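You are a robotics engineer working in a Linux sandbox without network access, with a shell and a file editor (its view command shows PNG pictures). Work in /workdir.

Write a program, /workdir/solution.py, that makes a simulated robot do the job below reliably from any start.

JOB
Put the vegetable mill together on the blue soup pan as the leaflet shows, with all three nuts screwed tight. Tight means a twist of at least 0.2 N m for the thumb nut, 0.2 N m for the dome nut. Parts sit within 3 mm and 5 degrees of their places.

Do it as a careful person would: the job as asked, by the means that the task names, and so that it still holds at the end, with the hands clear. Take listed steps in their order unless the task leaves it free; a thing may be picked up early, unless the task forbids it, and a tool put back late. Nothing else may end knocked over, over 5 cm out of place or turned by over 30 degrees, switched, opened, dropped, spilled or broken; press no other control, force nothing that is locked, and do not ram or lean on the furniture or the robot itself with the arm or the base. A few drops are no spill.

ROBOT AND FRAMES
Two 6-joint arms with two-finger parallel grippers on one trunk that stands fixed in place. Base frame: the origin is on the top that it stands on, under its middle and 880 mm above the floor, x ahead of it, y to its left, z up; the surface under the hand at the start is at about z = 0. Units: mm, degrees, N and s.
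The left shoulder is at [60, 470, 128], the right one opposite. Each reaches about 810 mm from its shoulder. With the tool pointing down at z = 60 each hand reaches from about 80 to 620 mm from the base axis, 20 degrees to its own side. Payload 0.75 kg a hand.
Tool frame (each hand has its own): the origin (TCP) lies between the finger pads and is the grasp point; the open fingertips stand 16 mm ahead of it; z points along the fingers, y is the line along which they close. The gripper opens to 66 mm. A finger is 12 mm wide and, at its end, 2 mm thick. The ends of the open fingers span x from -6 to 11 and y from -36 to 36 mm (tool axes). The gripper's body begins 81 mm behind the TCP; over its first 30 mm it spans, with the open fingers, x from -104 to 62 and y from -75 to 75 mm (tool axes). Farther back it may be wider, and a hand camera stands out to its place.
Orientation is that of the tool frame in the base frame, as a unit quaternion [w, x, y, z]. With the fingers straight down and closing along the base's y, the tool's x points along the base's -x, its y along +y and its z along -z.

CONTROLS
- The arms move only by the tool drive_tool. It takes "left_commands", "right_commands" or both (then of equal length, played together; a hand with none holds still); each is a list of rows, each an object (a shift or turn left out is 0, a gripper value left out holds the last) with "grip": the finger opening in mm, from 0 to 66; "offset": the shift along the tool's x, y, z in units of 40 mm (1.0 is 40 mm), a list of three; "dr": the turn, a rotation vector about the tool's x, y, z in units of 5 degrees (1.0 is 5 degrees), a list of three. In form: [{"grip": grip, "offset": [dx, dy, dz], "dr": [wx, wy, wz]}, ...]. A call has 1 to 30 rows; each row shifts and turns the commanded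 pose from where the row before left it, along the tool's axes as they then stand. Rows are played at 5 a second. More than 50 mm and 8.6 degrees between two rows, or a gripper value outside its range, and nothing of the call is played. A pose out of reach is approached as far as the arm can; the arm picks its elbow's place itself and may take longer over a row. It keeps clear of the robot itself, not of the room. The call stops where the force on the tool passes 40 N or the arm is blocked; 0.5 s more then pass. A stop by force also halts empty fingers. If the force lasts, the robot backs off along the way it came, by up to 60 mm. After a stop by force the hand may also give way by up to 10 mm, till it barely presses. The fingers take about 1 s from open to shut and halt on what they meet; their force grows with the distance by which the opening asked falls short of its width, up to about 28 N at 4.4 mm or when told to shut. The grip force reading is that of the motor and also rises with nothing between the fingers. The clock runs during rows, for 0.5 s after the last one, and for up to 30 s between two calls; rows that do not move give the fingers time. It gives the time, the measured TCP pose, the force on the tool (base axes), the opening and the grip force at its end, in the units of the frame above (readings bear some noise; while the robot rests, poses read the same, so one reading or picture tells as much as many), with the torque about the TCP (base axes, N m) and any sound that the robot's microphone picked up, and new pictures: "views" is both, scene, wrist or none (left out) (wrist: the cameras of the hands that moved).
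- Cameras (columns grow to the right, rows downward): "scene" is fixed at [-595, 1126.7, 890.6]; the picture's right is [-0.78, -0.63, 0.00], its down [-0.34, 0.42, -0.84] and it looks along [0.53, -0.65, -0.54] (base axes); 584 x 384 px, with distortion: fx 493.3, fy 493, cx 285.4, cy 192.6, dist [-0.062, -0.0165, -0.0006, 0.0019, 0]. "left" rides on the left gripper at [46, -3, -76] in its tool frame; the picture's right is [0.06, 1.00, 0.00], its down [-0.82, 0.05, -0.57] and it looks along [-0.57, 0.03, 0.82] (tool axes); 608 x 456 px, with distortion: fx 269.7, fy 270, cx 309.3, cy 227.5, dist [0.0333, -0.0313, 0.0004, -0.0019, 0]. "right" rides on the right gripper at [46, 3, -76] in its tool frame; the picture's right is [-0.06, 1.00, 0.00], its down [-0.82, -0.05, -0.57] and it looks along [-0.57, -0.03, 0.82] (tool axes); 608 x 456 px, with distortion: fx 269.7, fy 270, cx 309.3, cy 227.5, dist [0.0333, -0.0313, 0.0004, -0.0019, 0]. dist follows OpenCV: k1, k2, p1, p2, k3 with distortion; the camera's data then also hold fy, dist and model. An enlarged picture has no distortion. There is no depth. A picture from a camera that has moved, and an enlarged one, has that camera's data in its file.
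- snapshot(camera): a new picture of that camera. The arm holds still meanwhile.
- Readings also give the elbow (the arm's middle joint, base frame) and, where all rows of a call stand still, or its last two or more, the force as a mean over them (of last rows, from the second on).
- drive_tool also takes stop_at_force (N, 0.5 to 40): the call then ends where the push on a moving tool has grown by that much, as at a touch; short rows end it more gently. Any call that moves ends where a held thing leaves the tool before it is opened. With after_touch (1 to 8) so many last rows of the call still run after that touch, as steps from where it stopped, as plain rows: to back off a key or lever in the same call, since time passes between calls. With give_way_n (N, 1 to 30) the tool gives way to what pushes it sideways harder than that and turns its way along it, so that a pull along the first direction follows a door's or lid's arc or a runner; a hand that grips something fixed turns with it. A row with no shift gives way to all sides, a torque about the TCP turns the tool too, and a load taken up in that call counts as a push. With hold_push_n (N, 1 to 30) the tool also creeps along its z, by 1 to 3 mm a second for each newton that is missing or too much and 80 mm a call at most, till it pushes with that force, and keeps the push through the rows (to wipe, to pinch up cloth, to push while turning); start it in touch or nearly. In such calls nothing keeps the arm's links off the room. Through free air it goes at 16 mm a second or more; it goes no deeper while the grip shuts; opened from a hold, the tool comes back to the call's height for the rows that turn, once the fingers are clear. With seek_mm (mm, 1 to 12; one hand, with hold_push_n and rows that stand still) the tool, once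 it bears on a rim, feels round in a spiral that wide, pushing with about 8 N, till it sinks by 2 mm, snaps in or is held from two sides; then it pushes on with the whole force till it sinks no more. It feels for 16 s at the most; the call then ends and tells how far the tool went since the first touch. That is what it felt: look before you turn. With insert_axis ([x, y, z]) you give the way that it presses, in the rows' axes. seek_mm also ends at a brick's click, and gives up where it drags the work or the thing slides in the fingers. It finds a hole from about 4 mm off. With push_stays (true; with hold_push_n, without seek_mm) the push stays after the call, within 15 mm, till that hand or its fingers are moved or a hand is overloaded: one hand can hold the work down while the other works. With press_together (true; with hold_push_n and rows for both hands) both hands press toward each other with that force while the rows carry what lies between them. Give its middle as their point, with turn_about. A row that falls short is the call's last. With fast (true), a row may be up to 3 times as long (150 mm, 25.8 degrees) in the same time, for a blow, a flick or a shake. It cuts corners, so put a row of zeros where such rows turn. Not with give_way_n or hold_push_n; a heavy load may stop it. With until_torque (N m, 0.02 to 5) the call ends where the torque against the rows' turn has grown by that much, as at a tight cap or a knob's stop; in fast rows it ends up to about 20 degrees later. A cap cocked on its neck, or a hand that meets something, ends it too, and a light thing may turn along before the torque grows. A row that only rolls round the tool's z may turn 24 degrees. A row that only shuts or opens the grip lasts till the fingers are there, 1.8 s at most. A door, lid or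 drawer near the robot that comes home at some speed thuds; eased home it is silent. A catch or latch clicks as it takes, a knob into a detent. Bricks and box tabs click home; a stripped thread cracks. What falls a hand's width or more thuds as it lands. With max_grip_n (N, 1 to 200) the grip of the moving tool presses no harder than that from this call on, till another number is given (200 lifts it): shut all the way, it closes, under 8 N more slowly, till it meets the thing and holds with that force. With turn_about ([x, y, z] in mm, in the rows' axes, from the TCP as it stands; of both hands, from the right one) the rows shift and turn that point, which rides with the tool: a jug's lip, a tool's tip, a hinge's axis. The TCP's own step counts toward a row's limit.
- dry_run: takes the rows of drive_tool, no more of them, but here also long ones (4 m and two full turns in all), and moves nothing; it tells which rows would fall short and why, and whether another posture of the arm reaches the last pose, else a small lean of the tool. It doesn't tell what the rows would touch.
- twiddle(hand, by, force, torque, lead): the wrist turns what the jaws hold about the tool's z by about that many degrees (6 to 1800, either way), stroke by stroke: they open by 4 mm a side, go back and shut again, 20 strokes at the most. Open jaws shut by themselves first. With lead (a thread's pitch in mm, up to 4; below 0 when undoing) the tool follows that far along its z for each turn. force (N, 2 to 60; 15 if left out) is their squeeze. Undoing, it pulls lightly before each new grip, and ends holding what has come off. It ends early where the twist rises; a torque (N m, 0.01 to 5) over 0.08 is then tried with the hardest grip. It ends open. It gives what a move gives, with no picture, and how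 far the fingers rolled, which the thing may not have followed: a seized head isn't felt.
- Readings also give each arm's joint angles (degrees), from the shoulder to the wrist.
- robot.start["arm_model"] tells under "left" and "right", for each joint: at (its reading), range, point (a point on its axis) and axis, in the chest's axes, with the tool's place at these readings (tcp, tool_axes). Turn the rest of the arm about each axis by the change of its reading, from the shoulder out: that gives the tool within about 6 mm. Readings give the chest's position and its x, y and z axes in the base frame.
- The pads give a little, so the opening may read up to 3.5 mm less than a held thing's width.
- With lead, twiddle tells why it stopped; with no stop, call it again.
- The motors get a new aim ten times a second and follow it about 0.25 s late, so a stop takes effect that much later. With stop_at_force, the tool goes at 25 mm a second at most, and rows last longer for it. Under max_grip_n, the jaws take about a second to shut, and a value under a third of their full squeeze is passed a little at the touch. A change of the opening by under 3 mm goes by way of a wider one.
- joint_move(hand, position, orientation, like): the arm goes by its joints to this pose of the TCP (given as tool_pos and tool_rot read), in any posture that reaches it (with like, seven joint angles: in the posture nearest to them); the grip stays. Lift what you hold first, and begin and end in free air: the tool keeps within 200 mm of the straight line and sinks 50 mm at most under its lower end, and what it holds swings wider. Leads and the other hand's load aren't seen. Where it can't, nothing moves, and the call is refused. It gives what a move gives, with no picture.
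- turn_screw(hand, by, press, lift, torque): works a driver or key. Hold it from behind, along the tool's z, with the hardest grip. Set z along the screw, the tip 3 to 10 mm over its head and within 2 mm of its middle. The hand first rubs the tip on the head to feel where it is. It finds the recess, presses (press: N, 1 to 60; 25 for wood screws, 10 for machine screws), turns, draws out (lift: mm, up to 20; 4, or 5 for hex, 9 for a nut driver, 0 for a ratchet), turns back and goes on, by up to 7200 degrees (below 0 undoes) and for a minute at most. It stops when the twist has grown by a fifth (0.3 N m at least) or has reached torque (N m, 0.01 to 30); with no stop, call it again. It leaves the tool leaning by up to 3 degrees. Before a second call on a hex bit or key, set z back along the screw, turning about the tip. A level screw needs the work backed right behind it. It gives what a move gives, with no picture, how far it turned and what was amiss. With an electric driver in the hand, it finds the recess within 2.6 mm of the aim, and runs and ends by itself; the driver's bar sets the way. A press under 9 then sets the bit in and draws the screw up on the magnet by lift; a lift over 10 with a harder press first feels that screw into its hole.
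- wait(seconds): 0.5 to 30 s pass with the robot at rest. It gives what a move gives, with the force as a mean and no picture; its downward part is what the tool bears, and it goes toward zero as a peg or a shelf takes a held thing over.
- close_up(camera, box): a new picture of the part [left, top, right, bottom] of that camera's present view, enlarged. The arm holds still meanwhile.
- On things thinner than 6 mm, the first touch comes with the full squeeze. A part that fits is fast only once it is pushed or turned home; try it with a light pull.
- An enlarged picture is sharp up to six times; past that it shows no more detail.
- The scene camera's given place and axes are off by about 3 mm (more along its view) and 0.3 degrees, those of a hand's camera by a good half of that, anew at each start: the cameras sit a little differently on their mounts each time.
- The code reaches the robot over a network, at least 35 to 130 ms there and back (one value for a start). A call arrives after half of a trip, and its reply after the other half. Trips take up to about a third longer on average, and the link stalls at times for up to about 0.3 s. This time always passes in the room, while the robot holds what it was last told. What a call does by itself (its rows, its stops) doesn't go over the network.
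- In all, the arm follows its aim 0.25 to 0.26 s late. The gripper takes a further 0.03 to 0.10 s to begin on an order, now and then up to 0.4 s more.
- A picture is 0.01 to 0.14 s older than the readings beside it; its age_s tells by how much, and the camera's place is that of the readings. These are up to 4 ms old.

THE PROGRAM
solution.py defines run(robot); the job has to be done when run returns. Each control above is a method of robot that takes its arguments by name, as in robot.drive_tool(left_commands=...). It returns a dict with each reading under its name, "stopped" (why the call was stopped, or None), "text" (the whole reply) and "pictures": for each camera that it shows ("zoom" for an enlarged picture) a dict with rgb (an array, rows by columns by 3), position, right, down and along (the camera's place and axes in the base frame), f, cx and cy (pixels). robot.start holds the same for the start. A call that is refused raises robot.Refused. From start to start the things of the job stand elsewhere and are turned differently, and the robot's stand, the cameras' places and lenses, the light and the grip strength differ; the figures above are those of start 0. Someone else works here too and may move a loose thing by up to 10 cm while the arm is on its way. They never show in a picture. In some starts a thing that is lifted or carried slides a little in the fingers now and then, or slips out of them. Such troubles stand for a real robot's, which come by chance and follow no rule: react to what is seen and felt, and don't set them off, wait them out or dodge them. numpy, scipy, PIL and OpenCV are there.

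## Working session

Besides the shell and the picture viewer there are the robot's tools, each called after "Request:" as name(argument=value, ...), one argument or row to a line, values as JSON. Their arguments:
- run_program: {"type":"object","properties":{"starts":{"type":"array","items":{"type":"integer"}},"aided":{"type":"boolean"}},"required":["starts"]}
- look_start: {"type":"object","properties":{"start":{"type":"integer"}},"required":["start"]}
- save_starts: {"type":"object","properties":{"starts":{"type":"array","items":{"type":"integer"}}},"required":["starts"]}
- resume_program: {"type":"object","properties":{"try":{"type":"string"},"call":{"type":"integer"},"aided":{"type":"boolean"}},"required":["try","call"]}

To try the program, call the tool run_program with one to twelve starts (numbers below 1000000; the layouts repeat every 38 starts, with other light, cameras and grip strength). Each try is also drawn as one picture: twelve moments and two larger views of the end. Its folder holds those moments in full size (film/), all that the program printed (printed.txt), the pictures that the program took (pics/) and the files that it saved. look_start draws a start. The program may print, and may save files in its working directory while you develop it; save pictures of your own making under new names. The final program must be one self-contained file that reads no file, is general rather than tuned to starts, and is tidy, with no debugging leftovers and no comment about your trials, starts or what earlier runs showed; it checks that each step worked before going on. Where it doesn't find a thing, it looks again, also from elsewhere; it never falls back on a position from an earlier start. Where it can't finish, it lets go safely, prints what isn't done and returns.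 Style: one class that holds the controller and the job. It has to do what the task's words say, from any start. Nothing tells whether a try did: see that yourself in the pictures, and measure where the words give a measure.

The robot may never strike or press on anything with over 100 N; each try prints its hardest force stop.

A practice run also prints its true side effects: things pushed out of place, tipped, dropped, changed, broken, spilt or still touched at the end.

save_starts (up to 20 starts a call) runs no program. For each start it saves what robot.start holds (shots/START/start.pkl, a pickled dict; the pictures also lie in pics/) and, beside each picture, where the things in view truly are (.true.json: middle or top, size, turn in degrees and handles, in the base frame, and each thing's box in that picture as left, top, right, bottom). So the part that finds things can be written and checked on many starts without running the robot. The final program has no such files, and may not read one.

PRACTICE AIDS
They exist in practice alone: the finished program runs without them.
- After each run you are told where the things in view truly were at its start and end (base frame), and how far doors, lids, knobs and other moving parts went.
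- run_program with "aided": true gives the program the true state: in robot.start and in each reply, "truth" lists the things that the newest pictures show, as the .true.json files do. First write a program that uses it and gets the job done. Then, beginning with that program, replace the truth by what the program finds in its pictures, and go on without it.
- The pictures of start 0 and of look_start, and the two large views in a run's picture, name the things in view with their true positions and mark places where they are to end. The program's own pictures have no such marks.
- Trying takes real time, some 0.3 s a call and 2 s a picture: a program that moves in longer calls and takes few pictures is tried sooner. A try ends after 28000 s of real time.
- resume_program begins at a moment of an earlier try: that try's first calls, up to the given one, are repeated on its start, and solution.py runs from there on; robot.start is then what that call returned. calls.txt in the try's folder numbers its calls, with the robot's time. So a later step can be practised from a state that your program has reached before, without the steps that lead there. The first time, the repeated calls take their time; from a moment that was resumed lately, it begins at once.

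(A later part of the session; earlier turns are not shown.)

```bash
cd /workdir; cat src/g_job.py
```

```text
    # ------------------------------------------------------------ handling

    def expect(self, hand, *names, closely=None):
        """Look, and give up the step if one of these things is not where it should be."""
        for name in self.look(hand, *names, closely=closely):
            if self.is_bare(name) and not self.holder(name) and not self.is_fixed(name):
                self.forget(name)
            raise RuntimeError(f'the {name} is not where it was')

    def reach(self, hand, name, aim, opening):
        """Bring the open fingers to the pose that aim tells, looking at the thing on the way."""
        arm, planned = self.arms[hand], aim()
        self.withdraw(hand)
        self.grip(hand, opening)
        self.travel(hand, backed(planned, 50))
        for back in (22, 7, 0):
            self.expect(hand, name)
            change = gap(planned, aim())
            if norm(change[:3]) > 15 or deg(norm(change[3:])) > 20:
                raise RuntimeError(f'the {name} has moved')
            if not back:
                self.fit(arm.view, hand)
            arm.way_out, arm.wide = 45 - back, opening
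            self.glide(hand, backed(aim(), back))
        self.settle(hand, aim())
        self.relax(hand)

    def close_on(self, hand, name, width):
        self.grip(hand, 0)
        if not self.has(hand, width):
            raise RuntimeError(f'the fingers missed the {name}')

    def has(self, hand, width):
        return max(width / 3, width - 4) < self.arms[hand].opening < width + 4

    def pick(self, hand, name, grasp):
        """Take a part. A round one may turn out to have another yaw than was thought; gives the difference."""
        part, lever, yaw = PARTS[name], norm(grasp[:3, 3]), yaw_of(self.pose(name))

        def turn():
            return upright(yaw=(yaw_of(self.pose(name)) - yaw) * (len(LOOKS[name].yaws) == 1))

        def aim():
            return self.pose(name) @ inv(turn()) @ grasp

        spare = max(0, 2.5 - min(self.under_tips(aim() @ frame((x, 0, 0))) for x in (-6, 6)))
        self.reach(hand, name, lambda: lifted(aim(), spare), part.opening)
        if spare > .5 or self.tool(hand)[2, 3] > aim()[2, 3] + 2:
            self.sink(hand, aim())
        self.close_on(hand, name, part.width)
        self.arms[hand].taken_from = self.pose(name)
        self.arms[hand].hold = self.pose_in(hand, name)
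        self.put(name, hand, self.pose(name), spread(1 + lever / 40, 1 + lever / 40, 2, 2))
        self.withdraw(hand)
        self.expect(hand, name)
        return turn()

    def sink(self, hand, goal):
        """Lower the tool to a pose and a little beyond, until something bears it; then ease off."""
        arm, tool, short = self.arms[hand], self.tool(hand), 0
        while (drop := min(2.5, tool[2, 3] - short - goal[2, 3] + 2)) > .5 and short < (3.2 if arm.push > 5.5 else 6):
            miss = goal[:2, 3] - tool[:2, 3]
            miss *= norm(miss) > .6
            self.glide(hand, frame(tool[:3, 3] + (*(.5 * miss), -drop), goal[:3, :3]))
            before, tool = tool, self.tool(hand)
            short = .85 * short + drop - (before[2, 3] - tool[2, 3])
            goal = frame((*(-.25 * miss), 0)) @ goal
        if short > 1:
            self.nudge(hand, (0, 0, short))

    def place(self, name, base, seat):
        """Lower a held part onto its seat, given in the frame of its base or of the counter, and let go of it there."""
        hand, (entry, rest) = self.holder(name), (PARTS[name].entry, PARTS[name].rest) if base else (6, 0)
        arm, names = self.arms[hand], [name, 'bowl' if base == 'disc' else base] if base else [name]
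        aside = frame((*self.rng.normal(size=2) * min(1, .3 * self.setbacks), 0))

        def above(height):
            mouth = self.pose(base) @ lifted(seat, entry)
            return aside @ lifted(level(mouth), mouth[2, 3] - entry + height) @ self.pose_in(name, hand)

        broad, planned = name in ('bowl', 'disc', 'paddle'), self.pose(base)
        heights = (70, 28, 8, 2) if broad and base else (28, 8, 2)
        self.travel(hand, above(entry + heights[0]))
        for height in heights[1:]:
            self.loosen(name, spread(.3, .3, .5, .5))
            self.expect(hand, *names, closely=self.pose(name)[:3, 3] if base and not broad and height == 2 else None)
            if norm(gap(planned, self.pose(base))[:3]) > 20:
                raise RuntimeError(f'the {base} has moved')
            self.settle(hand, above(entry + height), .6 if height == 2 and base else 1 + height / 10)
        self.sink(hand, above(rest if base else -6))
        arm.way_out = max(20, above(entry + 20)[2, 3] - self.tool(hand)[2, 3])
        self.touched(name, base)
        self.expect(hand, name)
        miss, firm = gap(seat, self.pose_in(base, name)), PARTS[name].firm if base else LOOKS[name].rest
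        if base and miss[2] > rest + min(5 + entry / 25, (entry - rest) / 2):
            raise RuntimeError(f'the {name} does not go home')
        self.grip(hand, arm.wide)
        seat = seat @ upright(*miss[:2], miss[2] if rest else 0, deg(miss[5]))
        self.put(name, base, self.pose(base) @ seat, spread(1.5, *firm, 2))
        self.touched(base)
        arm.way_out = 45
        self.withdraw(hand)
        self.expect(hand, name)

    def set_down(self, hand, name):
        """Lower a part where it is until something bears it, and let go."""
        self.sink(hand, lifted(self.tool(hand), -5 - self.cloud(name)[:, 2].min()))
        self.let_go(hand, name)

    def let_go(self, hand, name):
        self.grip(hand, PARTS[name].opening)
        self.put(name, None, self.pose(name), spread(3, 3, 3, 3))
        self.arms[hand].way_out = 45

    def set_aside(self, hand, name):
        """Put a part on a free place for a new grip, as if it still lay in the fingers as it was taken."""
        self.put(name, hand, self.tool(hand) @ self.arms[hand].hold, spread(2, 2, 2, 2))
        cost, _, grasp, place = self.best_way(name, self.free_places(name), (), PARTS[name].opening, 10)
        if cost < np.inf:
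            self.travel(hand, lifted(place @ grasp, 45))
            self.set_down(hand, name)
            self.withdraw(hand)
            self.expect(hand, name)

    def touched(self, *names):
        """Things that were touched may have shifted a little, and so may all that bears them."""
        doubts = {'pan': (.15, 0, 0, .1), 'bowl': (.7, 0, 0, .5), 'disc': (.3, 0, 0, 0), 'paddle': (.3, .1, .7, 4)}
        for name in {each for name in names for each in self.bearers(name)} - set(SHOULDER):
            self.loosen(name, spread(*doubts.get(name, (.5, .7, 1, 1))))

    def off_seat(self, name):
        """The nearest seat of a part, and the step from there to where it is."""
        part = PARTS[name]
        misses = [(seat, gap(seat, self.pose_in(part.on, name))) for seat in part.seats]
        return min(misses, key=lambda entry: norm(entry[1][:2]) + abs(deg(entry[1][5])))

    def seated(self, name):
        part, miss = PARTS[name], self.off_seat(name)[1]
        offs = norm(miss[:2]), deg(norm(miss[3:5])), abs(deg(miss[5]))
        return -3 < miss[2] < part.rest + 2.5 and all(off < most for off, most in zip(offs, part.play))

    def slide(self, name, goal, by, grasps, width, opening):
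        """Shift a thing, gripped by this part of it, to a pose on what bears it, without lifting it."""
        base = self.things[name].on
        _, hand, grasp, _ = self.best_way(by, [(0, self.pose(base) @ goal @ self.pose_in(name, by))], grasps, opening, 10)
        if hand is None:
            raise RuntimeError(f'no hand can shift the {name}')
        self.reach(hand, by, lambda: self.pose(by) @ grasp, opening)
        self.close_on(hand, by, width)
        for _ in range(4):
            self.loosen(name, spread(1.5, 0, 0, 1.5))
            self.expect(hand, name)
            before, move = self.tool(hand), level(self.pose(base) @ goal) @ inv(level(self.pose(name)))
            miss = gap(goal, self.pose_in(base, name))
            if norm(miss[:2]) < .7 and abs(deg(miss[5])) < .7 or base is None and norm(miss[:2]) < 3:
                break
            self.glide(hand, move @ before, 4)
            self.moved(name, level(self.tool(hand) @ inv(before) @ self.pose(name)) @ inv(level(self.pose(name))))
        self.touched(name)
        self.withdraw(hand)
        self.expect(hand, name)

    # ------------------------------------------------------------ nuts and crank

    def round_nut(self, hand, name):
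        """The pose of the tool at the start of a stroke."""
        return plumb(hand, carry(self.pose(name), (0, 0, 21)), -STROKE)

    def screw(self, hand, name):
        """Run a nut down, stroke by stroke, until it bears well over the twist asked for. The dome nut has to show that
        in two grips; as it nears the crank, the knob gets more room, so that the crank does not lag on its square."""
        arm, log, dome = self.arms[hand], self.nuts[name], name == 'dome'
        watched = ('bowl', 'crank')[:1 + dome]
        others = self.pose(watched[-1])
        self.reach(hand, name, lambda: self.round_nut(hand, name), 38)
        for _ in range(20):
            self.keep_post(OTHER[hand])
            if dome and len(log.idle) == 6:
                self.grip(OTHER[hand], 34)
            self.close_on(hand, name, PARTS[name].width)
            start, height = deg(arm.joints[5]), self.round_nut(hand, name)[2, 3]
            if log.snug:
                self.tighten(hand, log, 3 * dome, height - 3.5)
            else:
                self.run_down(hand, log, 7 * dome)
            self.grip(hand, 38)
            self.turned(name, deg(arm.joints[5]) - start, 10, lead=1)
            self.touched(*watched)
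            self.loosen('bowl', spread(1, 0, 0, 4) * log.snug)
            self.glide(hand, lifted(self.tool(hand), height + 6 - self.tool(hand)[2, 3]))
            self.roll(hand, -STROKE - self.wrist_angle(hand))
            self.expect(hand, name, *watched)
            miss = self.off_seat(name)[1]
            if not self.is_fixed(name) and (norm(miss[:2]) > 5 or miss[2] > 12):
                self.done.remove(name)
                raise RuntimeError(f'the {name} has left its thread')
            log.proofs *= miss[2] < 2.5 or len(log.idle) > 5
            if log.proofs > dome:
                return
            if norm(self.off_seat('bowl')[1][:2]) > 5 or abs(deg(gap(others, self.pose(watched[-1]))[5])) > 25:
                break
            self.settle(hand, self.round_nut(hand, name), 1)
            self.relax(hand)
        raise RuntimeError(f'the {name} does not go down')

    def run_down(self, hand, log, press):
        """One stroke with a loose nut. Pressed down, the paddle stays put instead of turning in the crank's play."""
        self.bear_down(hand, press)
        log.snug = self.roll(hand, STROKE - self.wrist_angle(hand), 11.5, until_torque=.12)
        if not log.snug:
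            log.idle.append(self.arms[hand].twist)
            log.steps = 0
            self.bear_down(hand, -press)

    def tighten(self, hand, log, press, lowest):
        """Turn a snug nut on in small steps, reading the twist beyond the wrist's own friction. The fingers slip over the
        nut's crests and bite between them; the longer they only slip, the less margin is asked for."""
        twists = [0]
        self.bear_down(hand, press)
        while len(twists) < (25 if max(twists) > .09 else 9):
            self.roll(hand, 4, rest=2)
            twists.append(self.arms[hand].twist - np.median(log.idle))
            log.steps += 1
            bears = np.mean(sorted(twists)[-2:]) > TIGHT * max(1.1, 1.6 - log.steps / 100)
            log.proofs += bears
            if bears or self.tool(hand)[2, 3] < lowest:
                break
        self.bear_down(hand, -press)
        log.snug = max(twists) > .09

    def spin(self, yaw, within):
        """Turn the crank to this yaw in the bowl by its dome nut: clockwise, so that the nut only gets tighter,
        and pressing, so that the bowl stays on the pan. The crank is then looked at as it lies across the picture."""
        for _ in range(12):
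            angle = (yaw_of(self.pose_in('bowl', 'crank')) - yaw + within) % 360 - within
            if angle < within:
                return
            hand, angle = self.turner(self.pose('dome')[:3, 3])[1], min(angle - 8 * (angle > 20), 2 * STROKE)
            self.reach(hand, 'dome', lambda: self.round_nut(hand, 'dome'), 38)
            self.close_on(hand, 'dome', PARTS['dome'].width)
            self.bear_down(hand, 3)
            if not self.roll(hand, angle, 8, until_torque=.25):
                self.bear_down(hand, -3)
            self.turned('paddle', angle, 5)
            self.touched('dome')
            self.withdraw(hand)
            across = self.wrist_angle(hand) + yaw_of(self.tool(hand)) - yaw_of(self.pose('crank')) - 90
            self.roll(hand, wrapped(across, 180) - self.wrist_angle(hand))
            self.expect(hand, 'crank')
        raise RuntimeError('the crank does not turn')

    def hold_crank(self):
        """Set the second hand's fingers on either side of the knob, so that the paddle cannot turn with the nut."""
        if (yaw := self.better_yaw('crank', 5)) is not None:
            self.spin(yaw - yaw_of(self.pose('bowl')), 6)
        cost, hand, _, grasp = self.knob_hold(self.pose('paddle')[:3, 3], [yaw_of(self.pose('crank'))], self.obstacles('crank'))
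        if cost == np.inf:
            raise RuntimeError('no hand reaches the knob')

        def aim():
            return upright(*self.pose('paddle')[:3, 3], yaw_of(self.pose('crank'))) @ grasp

        self.reach(hand, 'crank', aim, 56)
        self.arms[hand].post = aim()
        self.keep_post(hand)
        self.grip(hand, 27)

    # ------------------------------------------------------------ the steps of the job

    def get_bearings(self):
        """Find everything. A part that seems sunk into what bears it shows that some fit was false."""
        for hand, arm in self.arms.items():
            self.follow(hand, through([arm.joints, raised(hand, arm.joints, 325)], 40))
        self.find(*LOOKS)
        self.need('board', 'pan', 'bowl')
        places = {name: self.pose(name)[:3, 3] for name in PARTS if name in self.things}
        if self.setbacks < 4 and any(place[2] < self.footing(place)[0] - 7.5 for place in places.values()):
            self.hints.update(places)
            self.forget_all()
            raise RuntimeError('the views do not agree')

    def bring_pan_near(self):
        """Draw the empty pan a little way if the hands could not do all the work where it stands."""
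        self.need('pan')
        pan = self.pose('pan')
        if self.pan_home is None or norm(pan[:3, 3] - self.pan_home) > 50:
            self.pan_home = pan[:3, 3]
        best = min(self.ease_of(pan @ seat) for seat in PARTS['bowl'].seats), pan
        for distance, way in product((15, 30, 43, 70, 100), range(0, 360, 20)):
            goal = frame(self.pan_home + rz(rad(way))[:, 0] * distance, pan[:3, :3])
            price = (4 if distance < 50 else 40) + norm(goal[:3, 3] - pan[:3, 3]) / 20
            if price < best[0] and self.room_at('pan', [goal])[0] > 7:
                best = cheapest([best, *((price + self.ease_of(goal @ seat), goal) for seat in PARTS['bowl'].seats)])
        if (goal := best[1]) is not pan:
            if hand := self.holder('bowl'):
                self.place('bowl', None, self.arms[hand].taken_from)
            way = np.arctan2(*gap(pan, goal)[1::-1])
            sides = {angle: 3 * abs(np.sin(rad(angle) - way)) - np.cos(rad(angle) - way) + 1
                     for angle in range(0, 360, 10) if abs(wrapped(angle, 180)) >= 30}
            self.slide('pan', goal, 'pan', on_wall(85, 80, 0, sides), 4.5, 34)

    def move(self, name):
        hand, grasp, base, seat = self.next_move(name)
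        if not self.holder(name):
            seat = seat @ self.pick(hand, name, grasp)
        self.place(name, base, seat)

    def install(self, name):
        """Bring a part to its seat; where one hand cannot, by way of a free place on the counter."""
        part = PARTS[name]
        if self.holder(name) and self.setbacks % 4 == 3:
            self.set_aside(self.holder(name), name)
        for _ in range(8):
            self.need(name, part.on)
            if self.seated(name) and not self.holder(name):
                if self.things[name].on is None:
                    self.put(name, part.on, self.pose(name), spread(1, 1, 1, 1))
                self.done += [name] * (name not in self.done)
                return
            self.move(name)
        raise RuntimeError(f'the {name} does not stay on its seat')

    def fasten(self, name):
        if name not in self.done:
            self.install(name)
        miss = self.off_seat('bowl')[1]
        if norm(miss[:2]) > 4 or abs(deg(miss[5])) > 8:
            self.centre_bowl()
        if name == 'dome':
            self.hold_crank()
        self.screw(self.turner(self.pose(name)[:3, 3])[1], name)
        self.free_hands()

    def align_crank(self):
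        """The crank has some play on the paddle's square; share that between the two."""
        self.spin(np.clip(deg(self.off_seat('crank')[1][5]) / 2, -2.5, 2.5), 1.5)

    def fit_bowl(self):
        self.bring_pan_near()
        self.install('bowl')

    def fit_paddle(self):
        """The crank will point as the paddle does; take a new grip if its knob would face away from the second hand."""
        self.install('paddle')
        if self.setbacks < 3 and self.better_yaw('paddle', 2.5) is not None:
            self.done.remove('paddle')
            self.move('paddle')
            self.install('paddle')

    def fit_crank(self):
        """The paddle turns freely, so see first how its square stands."""
        if 'crank' not in self.done and not self.holder('crank'):
            self.inspect('paddle', dots(range(20, 56, 5), 0, 26), dots(0, range(-55, -19, 5), 18))
        self.install('crank')

    def centre_bowl(self):
        """See from the sides how the bowl sits on the pan, and shift it by its bar until it sits true."""
        for tolerance in np.arange(1.4, 2.3, .2):
            self.inspect('pan', circle(86, 6, 40), circle(88, 45, 40), dots((-115, 115), range(-15, 16, 10), 69), views=3)
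            seat, miss = self.off_seat('bowl')
            if norm(miss[:2]) < tolerance and abs(deg(miss[5])) < 1.5 * tolerance:
                return
            self.slide('bowl', seat, 'bar', BESIDE_HUB, PARTS['bar'].width, PARTS['bar'].opening)
        raise RuntimeError('the bowl does not sit true on the pan')

    def free_hands(self):
        """Draw both hands out of the work; a part that has left the fingers has to be found anew."""
        for hand, arm in sorted(self.arms.items(), key=lambda entry: entry[1].post is not None):
            load = self.load(hand)
            if load and not self.has(hand, PARTS[load].width):
                self.forget(load)
            self.withdraw(hand)

    def attempt(self, action, *arguments):
        for self.setbacks in range(11):
            try:
                self.free_hands()
                return action(*arguments)
            except RuntimeError as trouble:
                print(f'Setback: {trouble}.')
        raise RuntimeError('too many setbacks')

    def steps(self):
        return [('look round', self.get_bearings), ('put the bowl on the pan', self.fit_bowl),
                ('put the disc in place', self.install, 'disc'), ('put the paddle in place', self.fit_paddle),
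                ('put the spring in place', self.install, 'spring'), ('put the bar in place', self.install, 'bar'),
                *[(f'screw thumb {name} tight', self.fasten, name) for name in NUTS],
                ('put the crank in place', self.fit_crank), ('screw the dome nut tight', self.fasten, 'dome'),
                ('turn the crank along the bar', self.align_crank), ('centre the bowl', self.centre_bowl)]

    def leave(self):
        """Put back whatever is still held, and take both hands away."""
        for hand, arm in self.arms.items():
            if (name := self.load(hand)) and self.setbacks < 2:
                self.place(name, None, arm.taken_from)
            elif name:
                (self.set_down if self.setbacks < 5 else self.let_go)(hand, name)
        for hand in sorted(SHOULDER, key=lambda hand: self.arms[hand].parked):
            self.park(hand)

    def work(self):
        steps = self.steps()
        try:
            while steps:
                self.attempt(*steps[0][1:])
                steps.pop(0)
        except RuntimeError:
            print('Not done: ' + '; '.join(step[0] for step in steps) + '.')
        try:
            self.attempt(self.leave)
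        except RuntimeError:
            print('Not done: take the hands away.')


def run(robot):
    Mill(robot).work()
```

```bash
cd /workdir; cat src/e_looking.py
```

```text
    # ------------------------------------------------------------ looking

    def picture(self, hand, at=None, times=3):
        """A view of that hand's camera; with a point, an enlarged one around it."""
        arm = self.arms[hand]
        if at is None:
            picture = self.call('snapshot', camera=hand)['pictures'][hand]
        else:
            half = arm.view.size / 2 / times
            middle = np.clip(pixels(arm.view, carry(inv(self.eye(hand)), at)), half, arm.view.size - half)
            corners = np.r_[middle - half, middle + half].astype(int).tolist()
            picture = self.call('close_up', camera=hand, box=corners)['pictures']['zoom']
        self.note_joints(hand, inverse(hand, camera_pose(picture) @ inv(arm.mount)))
        view = view_of(picture, hand, arm.opening)
        if at is None:
            arm.view = view
        return view

    def outline(self, view, name):
        """A function that gives the visible part of a thing's outline for its pose in the camera's axes."""
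        hand, model = view.hand, SHAPES.get(name, view.fingers)
        others = [(inv(self.pose(other)) @ self.eye(hand) if hand in self.bearers(other) else None,
                   self.pose_in(other, name), SHAPES.get(other, view.fingers))
                  for other in [*self.things, hand] if other != name]

        def visible(pose):
            eye = inv(pose)[:3, 3]
            samples = np.vstack([model.edges] + [flanks(eye, *tube) for tube in model.tubes])
            samples = samples[in_picture(view, carry(pose, samples[:, :3]))]
            if name != hand:
                samples = samples[~hidden(samples[:, :3], eye, model)]
            for camera, relative, other in others:
                relative = relative if camera is None else camera @ pose
                samples = samples[~hidden(carry(relative, samples[:, :3]), carry(relative, eye), other)]
            return samples
        return visible

    def in_sight(self, view, name):
        return len(self.outline(view, name)(inv(self.eye(view.hand)) @ self.pose(name)))

    def fit(self, view, name, least=10):
        """Fit a thing's outline and learn from it if it fits. Gives the share of the outline that does; that of the
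        mill's bowl, which is often steel against steel, counts more."""
        before, weight = self.beliefs(), 1.2 if name == 'bowl' and name in self.done else 1
        for last in (False, True):
            pose, slopes = self.sighting(view.hand, name)
            sight = pose[:3, 3] @ pose[:3, :3] / norm(pose[:3, 3])
            blur = max(0, norm(pose[:3, 3]) - 130) * .003
            scatter = np.diag(spread(.12 + blur, .12 + blur, .05, .1) ** 2)
            scatter[:3, :3] += np.outer(sight, sight) * (2 * blur) ** 2
            fit = fit_outline(view, pose, slopes @ self.covariance @ slopes.T + scatter, self.outline(view, name), self.rng)
            quality = weight * fit.quality if fit and fit.count >= least and fit.surprise < 5 else 0
            if quality < FITS:
                self.believe(before)
                break
            final = last or fit.width < 6
            share = inv(np.eye(6) + fit.information @ scatter) * (1 if final else .02)
            self.learn(slopes, share @ fit.information, share @ fit.vector)
            if final:
                break
        view.fits[name] = quality
        return quality

    def track(self, view, name):
        """Fit a thing that may have shifted, ever more loosely until it fits well; coils half fit in many ways.
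        A held part may also have swung round the line between the pads."""
        before, best, hand = self.beliefs(), (0, 0, None), self.holder(name)
        firm = PARTS[name].firm if name in self.done else LOOKS[name].rest if self.things[name].on is None else (1.5, 2)
        firm = np.minimum(firm, (1.5, .3 if name == 'paddle' and 'bar' in self.done else 2))
        enough = .82 if name == 'spring' or hand else FITS_WELL
        slacks = (0, 0, 0, .7, .7, .7, .7, 2) if name == 'spring' else (0, 1, 3)
        swings = (10, -10, 20, -20, 32, -32) if hand and name != 'spring' else ()
        for slack, swing in [*product(slacks, [0]), *product([2], swings)]:
            if swing == 10 and best[1] >= FITS_WELL:
                break
            if swing:
                pads = backed(self.tool(hand), -9)
                self.moved(name, pads @ frame((0, 0, 0), ry(rad(swing))) @ inv(pads))
            self.loosen(name, slack * spread(2, *firm, 3))
            quality = self.fit(view, name)
            best = max(best, (quality - .04 * slack - .06 * bool(swing), quality, self.beliefs()), key=lambda entry: entry[0])
            self.believe(before)
            if quality >= enough:
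                break
        if best[1] >= FITS:
            self.believe(best[2])
        view.fits[name] = best[1]
        return best[1] >= FITS

    def tie(self, view, name):
        """Fit a big thing first. If it fits poorly, the arm may be farther off than is thought: loaded, or newly posed."""
        before, best, slots = self.beliefs(), (0, 0, self.beliefs()), self.slots[view.hand][16:22]
        for slack in (0, 3, 7, 7):
            self.covariance[slots, slots] += (slack * PLAY) ** 2
            quality = self.fit(view, name, 25)
            if quality >= (FITS_WELL if slack else FITS):
                best = max(best, (quality - .012 * slack, quality, self.beliefs()), key=lambda entry: entry[0])
            self.believe(before)
            if best[0] > 1.1 * FITS_WELL:
                break
        self.believe(best[2])
        view.fits[name] = best[1]
        return best[1] >= FITS_WELL

    def find_turn(self, view, name, pace, *riders):
        """See how a part has turned, with those that ride on it."""
        before, best = self.beliefs(), (FITS, self.beliefs())
        for angle in range(0, 360, pace):
            self.turned(name, angle, pace / 2)
            qualities = [self.fit(view, each, 25) for each in (*riders, name)]
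            quality = np.mean(qualities) * (qualities[0] >= FITS)
            best = max(best, (quality + .04 * (angle == 0), self.beliefs()), key=lambda option: option[0])
            self.believe(before)
            if riders and angle == 0 and quality > 1.15 * FITS_WELL:
                break
        self.believe(best[1])

    def look(self, hand, *names, closely=None):
        """Take a picture and learn from all that it shows. Gives those of the named things that it does not show."""
        view = self.picture(hand)
        counts = {name: self.in_sight(view, name) for name in self.things if name in names or name not in self.covered()}
        count, big = max((counts.get(name, 0) * (not self.holder(name)), name) for name in ('pan', 'bowl', 'board'))
        found = {big: True} if count >= 60 and self.tie(view, big) else {}
        if 'crank' in names and 'crank' in self.done:
            self.loosen('crank', spread(.5, .5, 3, 1))
            self.find_turn(view, 'paddle', 15, 'crank')
        if 'paddle' in names and 'bar' in self.done and not self.load(hand):
            self.find_turn(view, 'paddle', 15)
        if 'spring' in names and self.is_loose('spring'):
            self.find_turn(view, 'spring', 30)
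        for name in sorted(set(counts) - set(found), key=lambda name: (-counts[name] * (1 if name in names else 2), name)):
            if name in names:
                found[name] = self.track(view, name)
            elif counts[name] >= 25:
                self.fit(view, name, 25)
        if 'bar' in self.done and counts['bar'] >= 60 and view.fits['bar'] < FITS:
            self.find_turn(view, 'bowl', 10, 'bar')
        for name, count in counts.items():
            if self.is_loose(name) and view.fits.get(name, 1) < FITS and count > len(SHAPES[name].edges) / 3:
                found[name] = self.spot(view, name)
        if closely is not None:
            view = self.picture(hand, closely, 2.2)
            for name in names:
                found[name] = self.track(view, name) or found.get(name)
        if 'bar' in self.done:
            self.keep_upright('paddle')
        return [name for name in names if not found.get(name) and counts[name] >= 20]

    def keep_upright(self, name):
        """Learn from the fact that a part can hardly lean on its seat."""
        information = np.diag([0, 0, 0, 1, 1, 0]) / rad(.5) ** 2
        self.learn(np.eye(len(self.state))[self.slots[name]], information, -information @ self.off_seat(name)[1])

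    def is_bare(self, name):
        return all(thing.on != name for thing in self.things.values())

    def is_loose(self, name):
        return name in SPOTTED and self.things[name].on is None and self.is_bare(name)

    def is_fixed(self, name):
        """Whether a part is on the mill for good; a nut is once it has run some turns down its thread."""
        return name in self.done and (name not in self.nuts or len(self.nuts[name].idle) > 3)

    def covered(self):
        return [name for name, cover in (('disc', 'paddle'), ('spring', 'bar')) if cover in self.done]

    def in_colour(self, view):
        if view.colours is None:
            view.colours = colour_maps(view, self.clear_of_fingers(view))
        return view

    def agreement(self, view, name):
        """How well the colours suit a thing where it is thought to be: its worst cue, from -1 to 1."""
        eye, colours, cues = self.eye(view.hand), self.in_colour(view).colours, []
        for colour, *sets in LOOKS[name].cues:
            means = []
            for sign, points in ((sign, carry(self.pose(name), each)) for sign, each in zip(BOTH, sets) if len(each)):
                shown = in_picture(view, carry(inv(eye), points)) & ~self.screened(points, eye[:3, 3], [name, 'board'])
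                columns, rows = np.rint(pixels(view, carry(inv(eye), points[shown]))).astype(int).T
                weight = colours['any'][rows, columns].sum()
                means.append(sign * colours[colour][rows, columns].sum() / max(weight, .6 * len(points)))
            cues.append(np.mean(means))
        return min(cues)

    def clear_of_fingers(self, view):
        """The picture's mask: 1 where the fingers leave the view free."""
        rows, columns = np.mgrid[0:view.size[1]:4, 0:view.size[0]:4]
        matrix = np.r_[np.c_[np.diag(view.focal), view.centre], [[0, 0, 1]]]
        rays = cv2.undistortPoints(np.c_[columns.ravel(), rows.ravel()].astype('f4')[:, None], matrix, np.array(view.lens))
        mount = self.arms[view.hand].mount
        free = ~hidden(carry(mount, 200 * np.c_[rays[:, 0], np.ones(rows.size)]), mount[:3, 3], view.fingers)
        return cv2.resize(cv2.erode(free.reshape(rows.shape).astype('f4'), np.ones((3, 3))), tuple(view.size))

    def screened(self, points, eye, but=()):
        """Which points other things hide from the eye."""
        result = np.zeros(len(points), bool)
        for name in self.things:
            if name not in but:
                inward = inv(self.pose(name))
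                result |= hidden(carry(inward, points), carry(inward, eye), SHAPES[name])
        return result

    def footing(self, point):
        """The height of what bears a thing at this point, and the doubt about that."""
        if 'board' not in self.things:
            return 4.5, 5
        outside = (np.abs(carry(inv(self.pose('board')), point)[:2]) - [137.5, 125]).max()
        return (4.5, 5) if abs(outside) < 12 else (0, 0) if outside > 0 else (9, 0)

    def on_counter(self, points):
        """Which points lie in the work area, between the counter's edge and the appliances behind the board."""
        back = self.pose('board')[0, 3] + 145 if 'board' in self.things else 520
        return (points[..., 0] > -50) & (points[..., 0] < back) & (np.abs(points[..., 1] - 170) < 640)

    def try_place(self, view, name, pose, doubt, any_yaw=False):
        """See whether a thing that is sought stands at about this pose."""
        before = self.beliefs()
        self.put(name, None, pose, doubt)
        if any_yaw:
            self.find_turn(view, name, 15)
        if self.fit(view, name, 25) < FITS_WELL or not any_yaw and self.agreement(view, name) < -.08:
            self.believe(before)

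    def try_seats(self, view, name):
        """See whether a part that was lost over a seat has come to rest on it."""
        part = PARTS.get(name)
        if part and name in self.lost and part.on in self.things:
            seat = min((self.pose(part.on) @ seat for seat in part.seats), key=lambda seat: norm(seat - self.lost[name]))
            if norm((seat - self.lost[name])[:2, 3]) < 50:
                self.try_place(view, name, lifted(seat, part.rest), spread(2.5, 1.5, 3, 5), any_yaw=True)

    def spot(self, view, name):
        """Search a view for a thing by its colours and prove it by its outline."""
        hand, look, eye = view.hand, LOOKS[name], self.eye(view.hand)
        middle = np.array([0, 0, SHAPES[name].cloud[:, 2].mean()])
        floor = 0 if look.size >= 60 and name != 'bar' else 5
        twins = [self.pose(other)[:3, 3] for other in self.things if other != name and LOOKS[other] is look]
        options = [(score, pose) for score, pose in proposals(self.in_colour(view), eye, look, floor)
                   if self.on_counter(pose[:3, 3])
                   and all(norm(pose[:2, 3] - point[:2]) > 20 for point in twins)
                   and (look.size >= 60 or not self.screened(carry(pose, [middle + (0, 0, 4)]), eye[:3, 3], [name])[0])]
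        before, best, close_up = self.beliefs(), (0, None), None
        for score, pose in options[:3]:
            if look.size < 30 and close_up is None:
                close_up = self.picture(hand, carry(pose, middle + (30 * (name == 'crank'), 0, 0)), 3 + (name != 'crank'))
            self.anchor(hand, name, pose, middle, floor == 5)
            quality = self.fit(close_up or view, name, len(SHAPES[name].edges) / 3.5)
            agreement = self.agreement(view, name)
            if quality >= .5 and agreement + quality - FITS_WELL >= look.agrees and quality + agreement / 3 > best[0]:
                best = quality + agreement / 3, self.beliefs()
            elif quality >= FITS_WELL:
                self.hints[name] = pose[:3, 3]
            self.believe(before)
        if best[1]:
            self.believe(best[1])
            view.fits[name] = best[0]
        return best[1] is not None

    def anchor(self, hand, name, pose, middle, stand):
        """Tie a thing to the line of sight on which it was spotted. It is entered anew if it was not expected there."""
        look, eye = LOOKS[name], self.eye(hand)[:3, 3]
        height, doubt = self.footing(pose[:3, 3]) if stand else (pose[2, 3], 0)
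        sight = carry(pose, middle) - eye
        pose = frame(sight * (height - pose[2, 3]) / sight[2]) @ pose
        for anew in (name not in self.things, True):
            if anew:
                self.put(name, self.things[name].on if name in self.things else None, pose,
                         spread(60, np.hypot(look.rest[0], doubt), look.rest[1], 30 if len(look.yaws) > 1 else 8))
            known = self.pose(name)
            yaw = wrapped(yaw_of(pose) - yaw_of(known), look.period) if len(look.yaws) > 1 else 0
            across = np.eye(3) - np.outer(sight, sight) / (sight @ sight)
            lever = np.c_[known[:3, :3], known[:3, :3] @ np.cross(np.eye(3), middle).T]
            information = lever.T @ across @ lever / (2.5 + look.size / 25) ** 2
            information[5, 5] += (len(look.yaws) > 1) / rad(look.period / len(look.yaws) / 2 + 2) ** 2
            miss = np.r_[(pose[:3, 3] - known[:3, 3]) @ known[:3, :3], 0, 0, rad(yaw)]
            slopes = self.sighting(hand, name)[1]
            doubts = slopes @ self.covariance @ slopes.T
            if anew or miss @ information @ inv(np.eye(6) + doubts @ information) @ miss < 16:
                return self.learn(slopes, information, information @ miss)

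    def vague(self, hand, name):
        """Whether the camera knows too little of where to expect a thing to trust its outline alone."""
        slopes = self.sighting(hand, name)[1][:3]
        return np.trace(slopes @ self.covariance @ slopes.T) > 15 ** 2

    def beside_board(self):
        """Where the search for the leaflet begins: to the right of the board, facing it."""
        return upright(*self.pose('board')[:2, 3] - (107, 366), 0, -90)

    def survey(self, hand):
        """Take a picture, tie the arm to the known things in it, then spot the others."""
        arm, view = self.arms[hand], self.picture(hand)
        for name in [name for name in LOOKS if name in self.things and name not in self.covered()]:
            if not self.holder(name) and self.in_sight(view, name) >= 25:
                vague = self.vague(hand, name)
                if (vague or self.fit(view, name, 25) < FITS) and self.is_loose(name) and not (vague and name in NUTS):
                    self.spot(view, name)
        for name in [name for name in SPOTTED if name not in self.things]:
            self.try_seats(view, name)
        for name in [name for name in SPOTTED if name not in self.things]:
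            if name == 'board' and not arm.views and max(view.fits.values(), default=0) < FITS:
                continue
            if name not in NUTS or not any(self.vague(hand, nut) for nut in NUTS if nut in self.things):
                if not self.spot(view, name) and name in self.lost:
                    self.try_place(view, name, self.lost[name], spread(3, 2, 3, 5))
        if 'board' in self.things and 'leaflet' not in self.things:
            self.hints['leaflet'] = self.beside_board()[:3, 3]
            self.try_place(view, 'leaflet', self.beside_board(), np.r_[10, 18, 1, rad([.5, .5, 4.5])])
        arm.views += max(view.fits.values(), default=0) >= FITS_WELL
```

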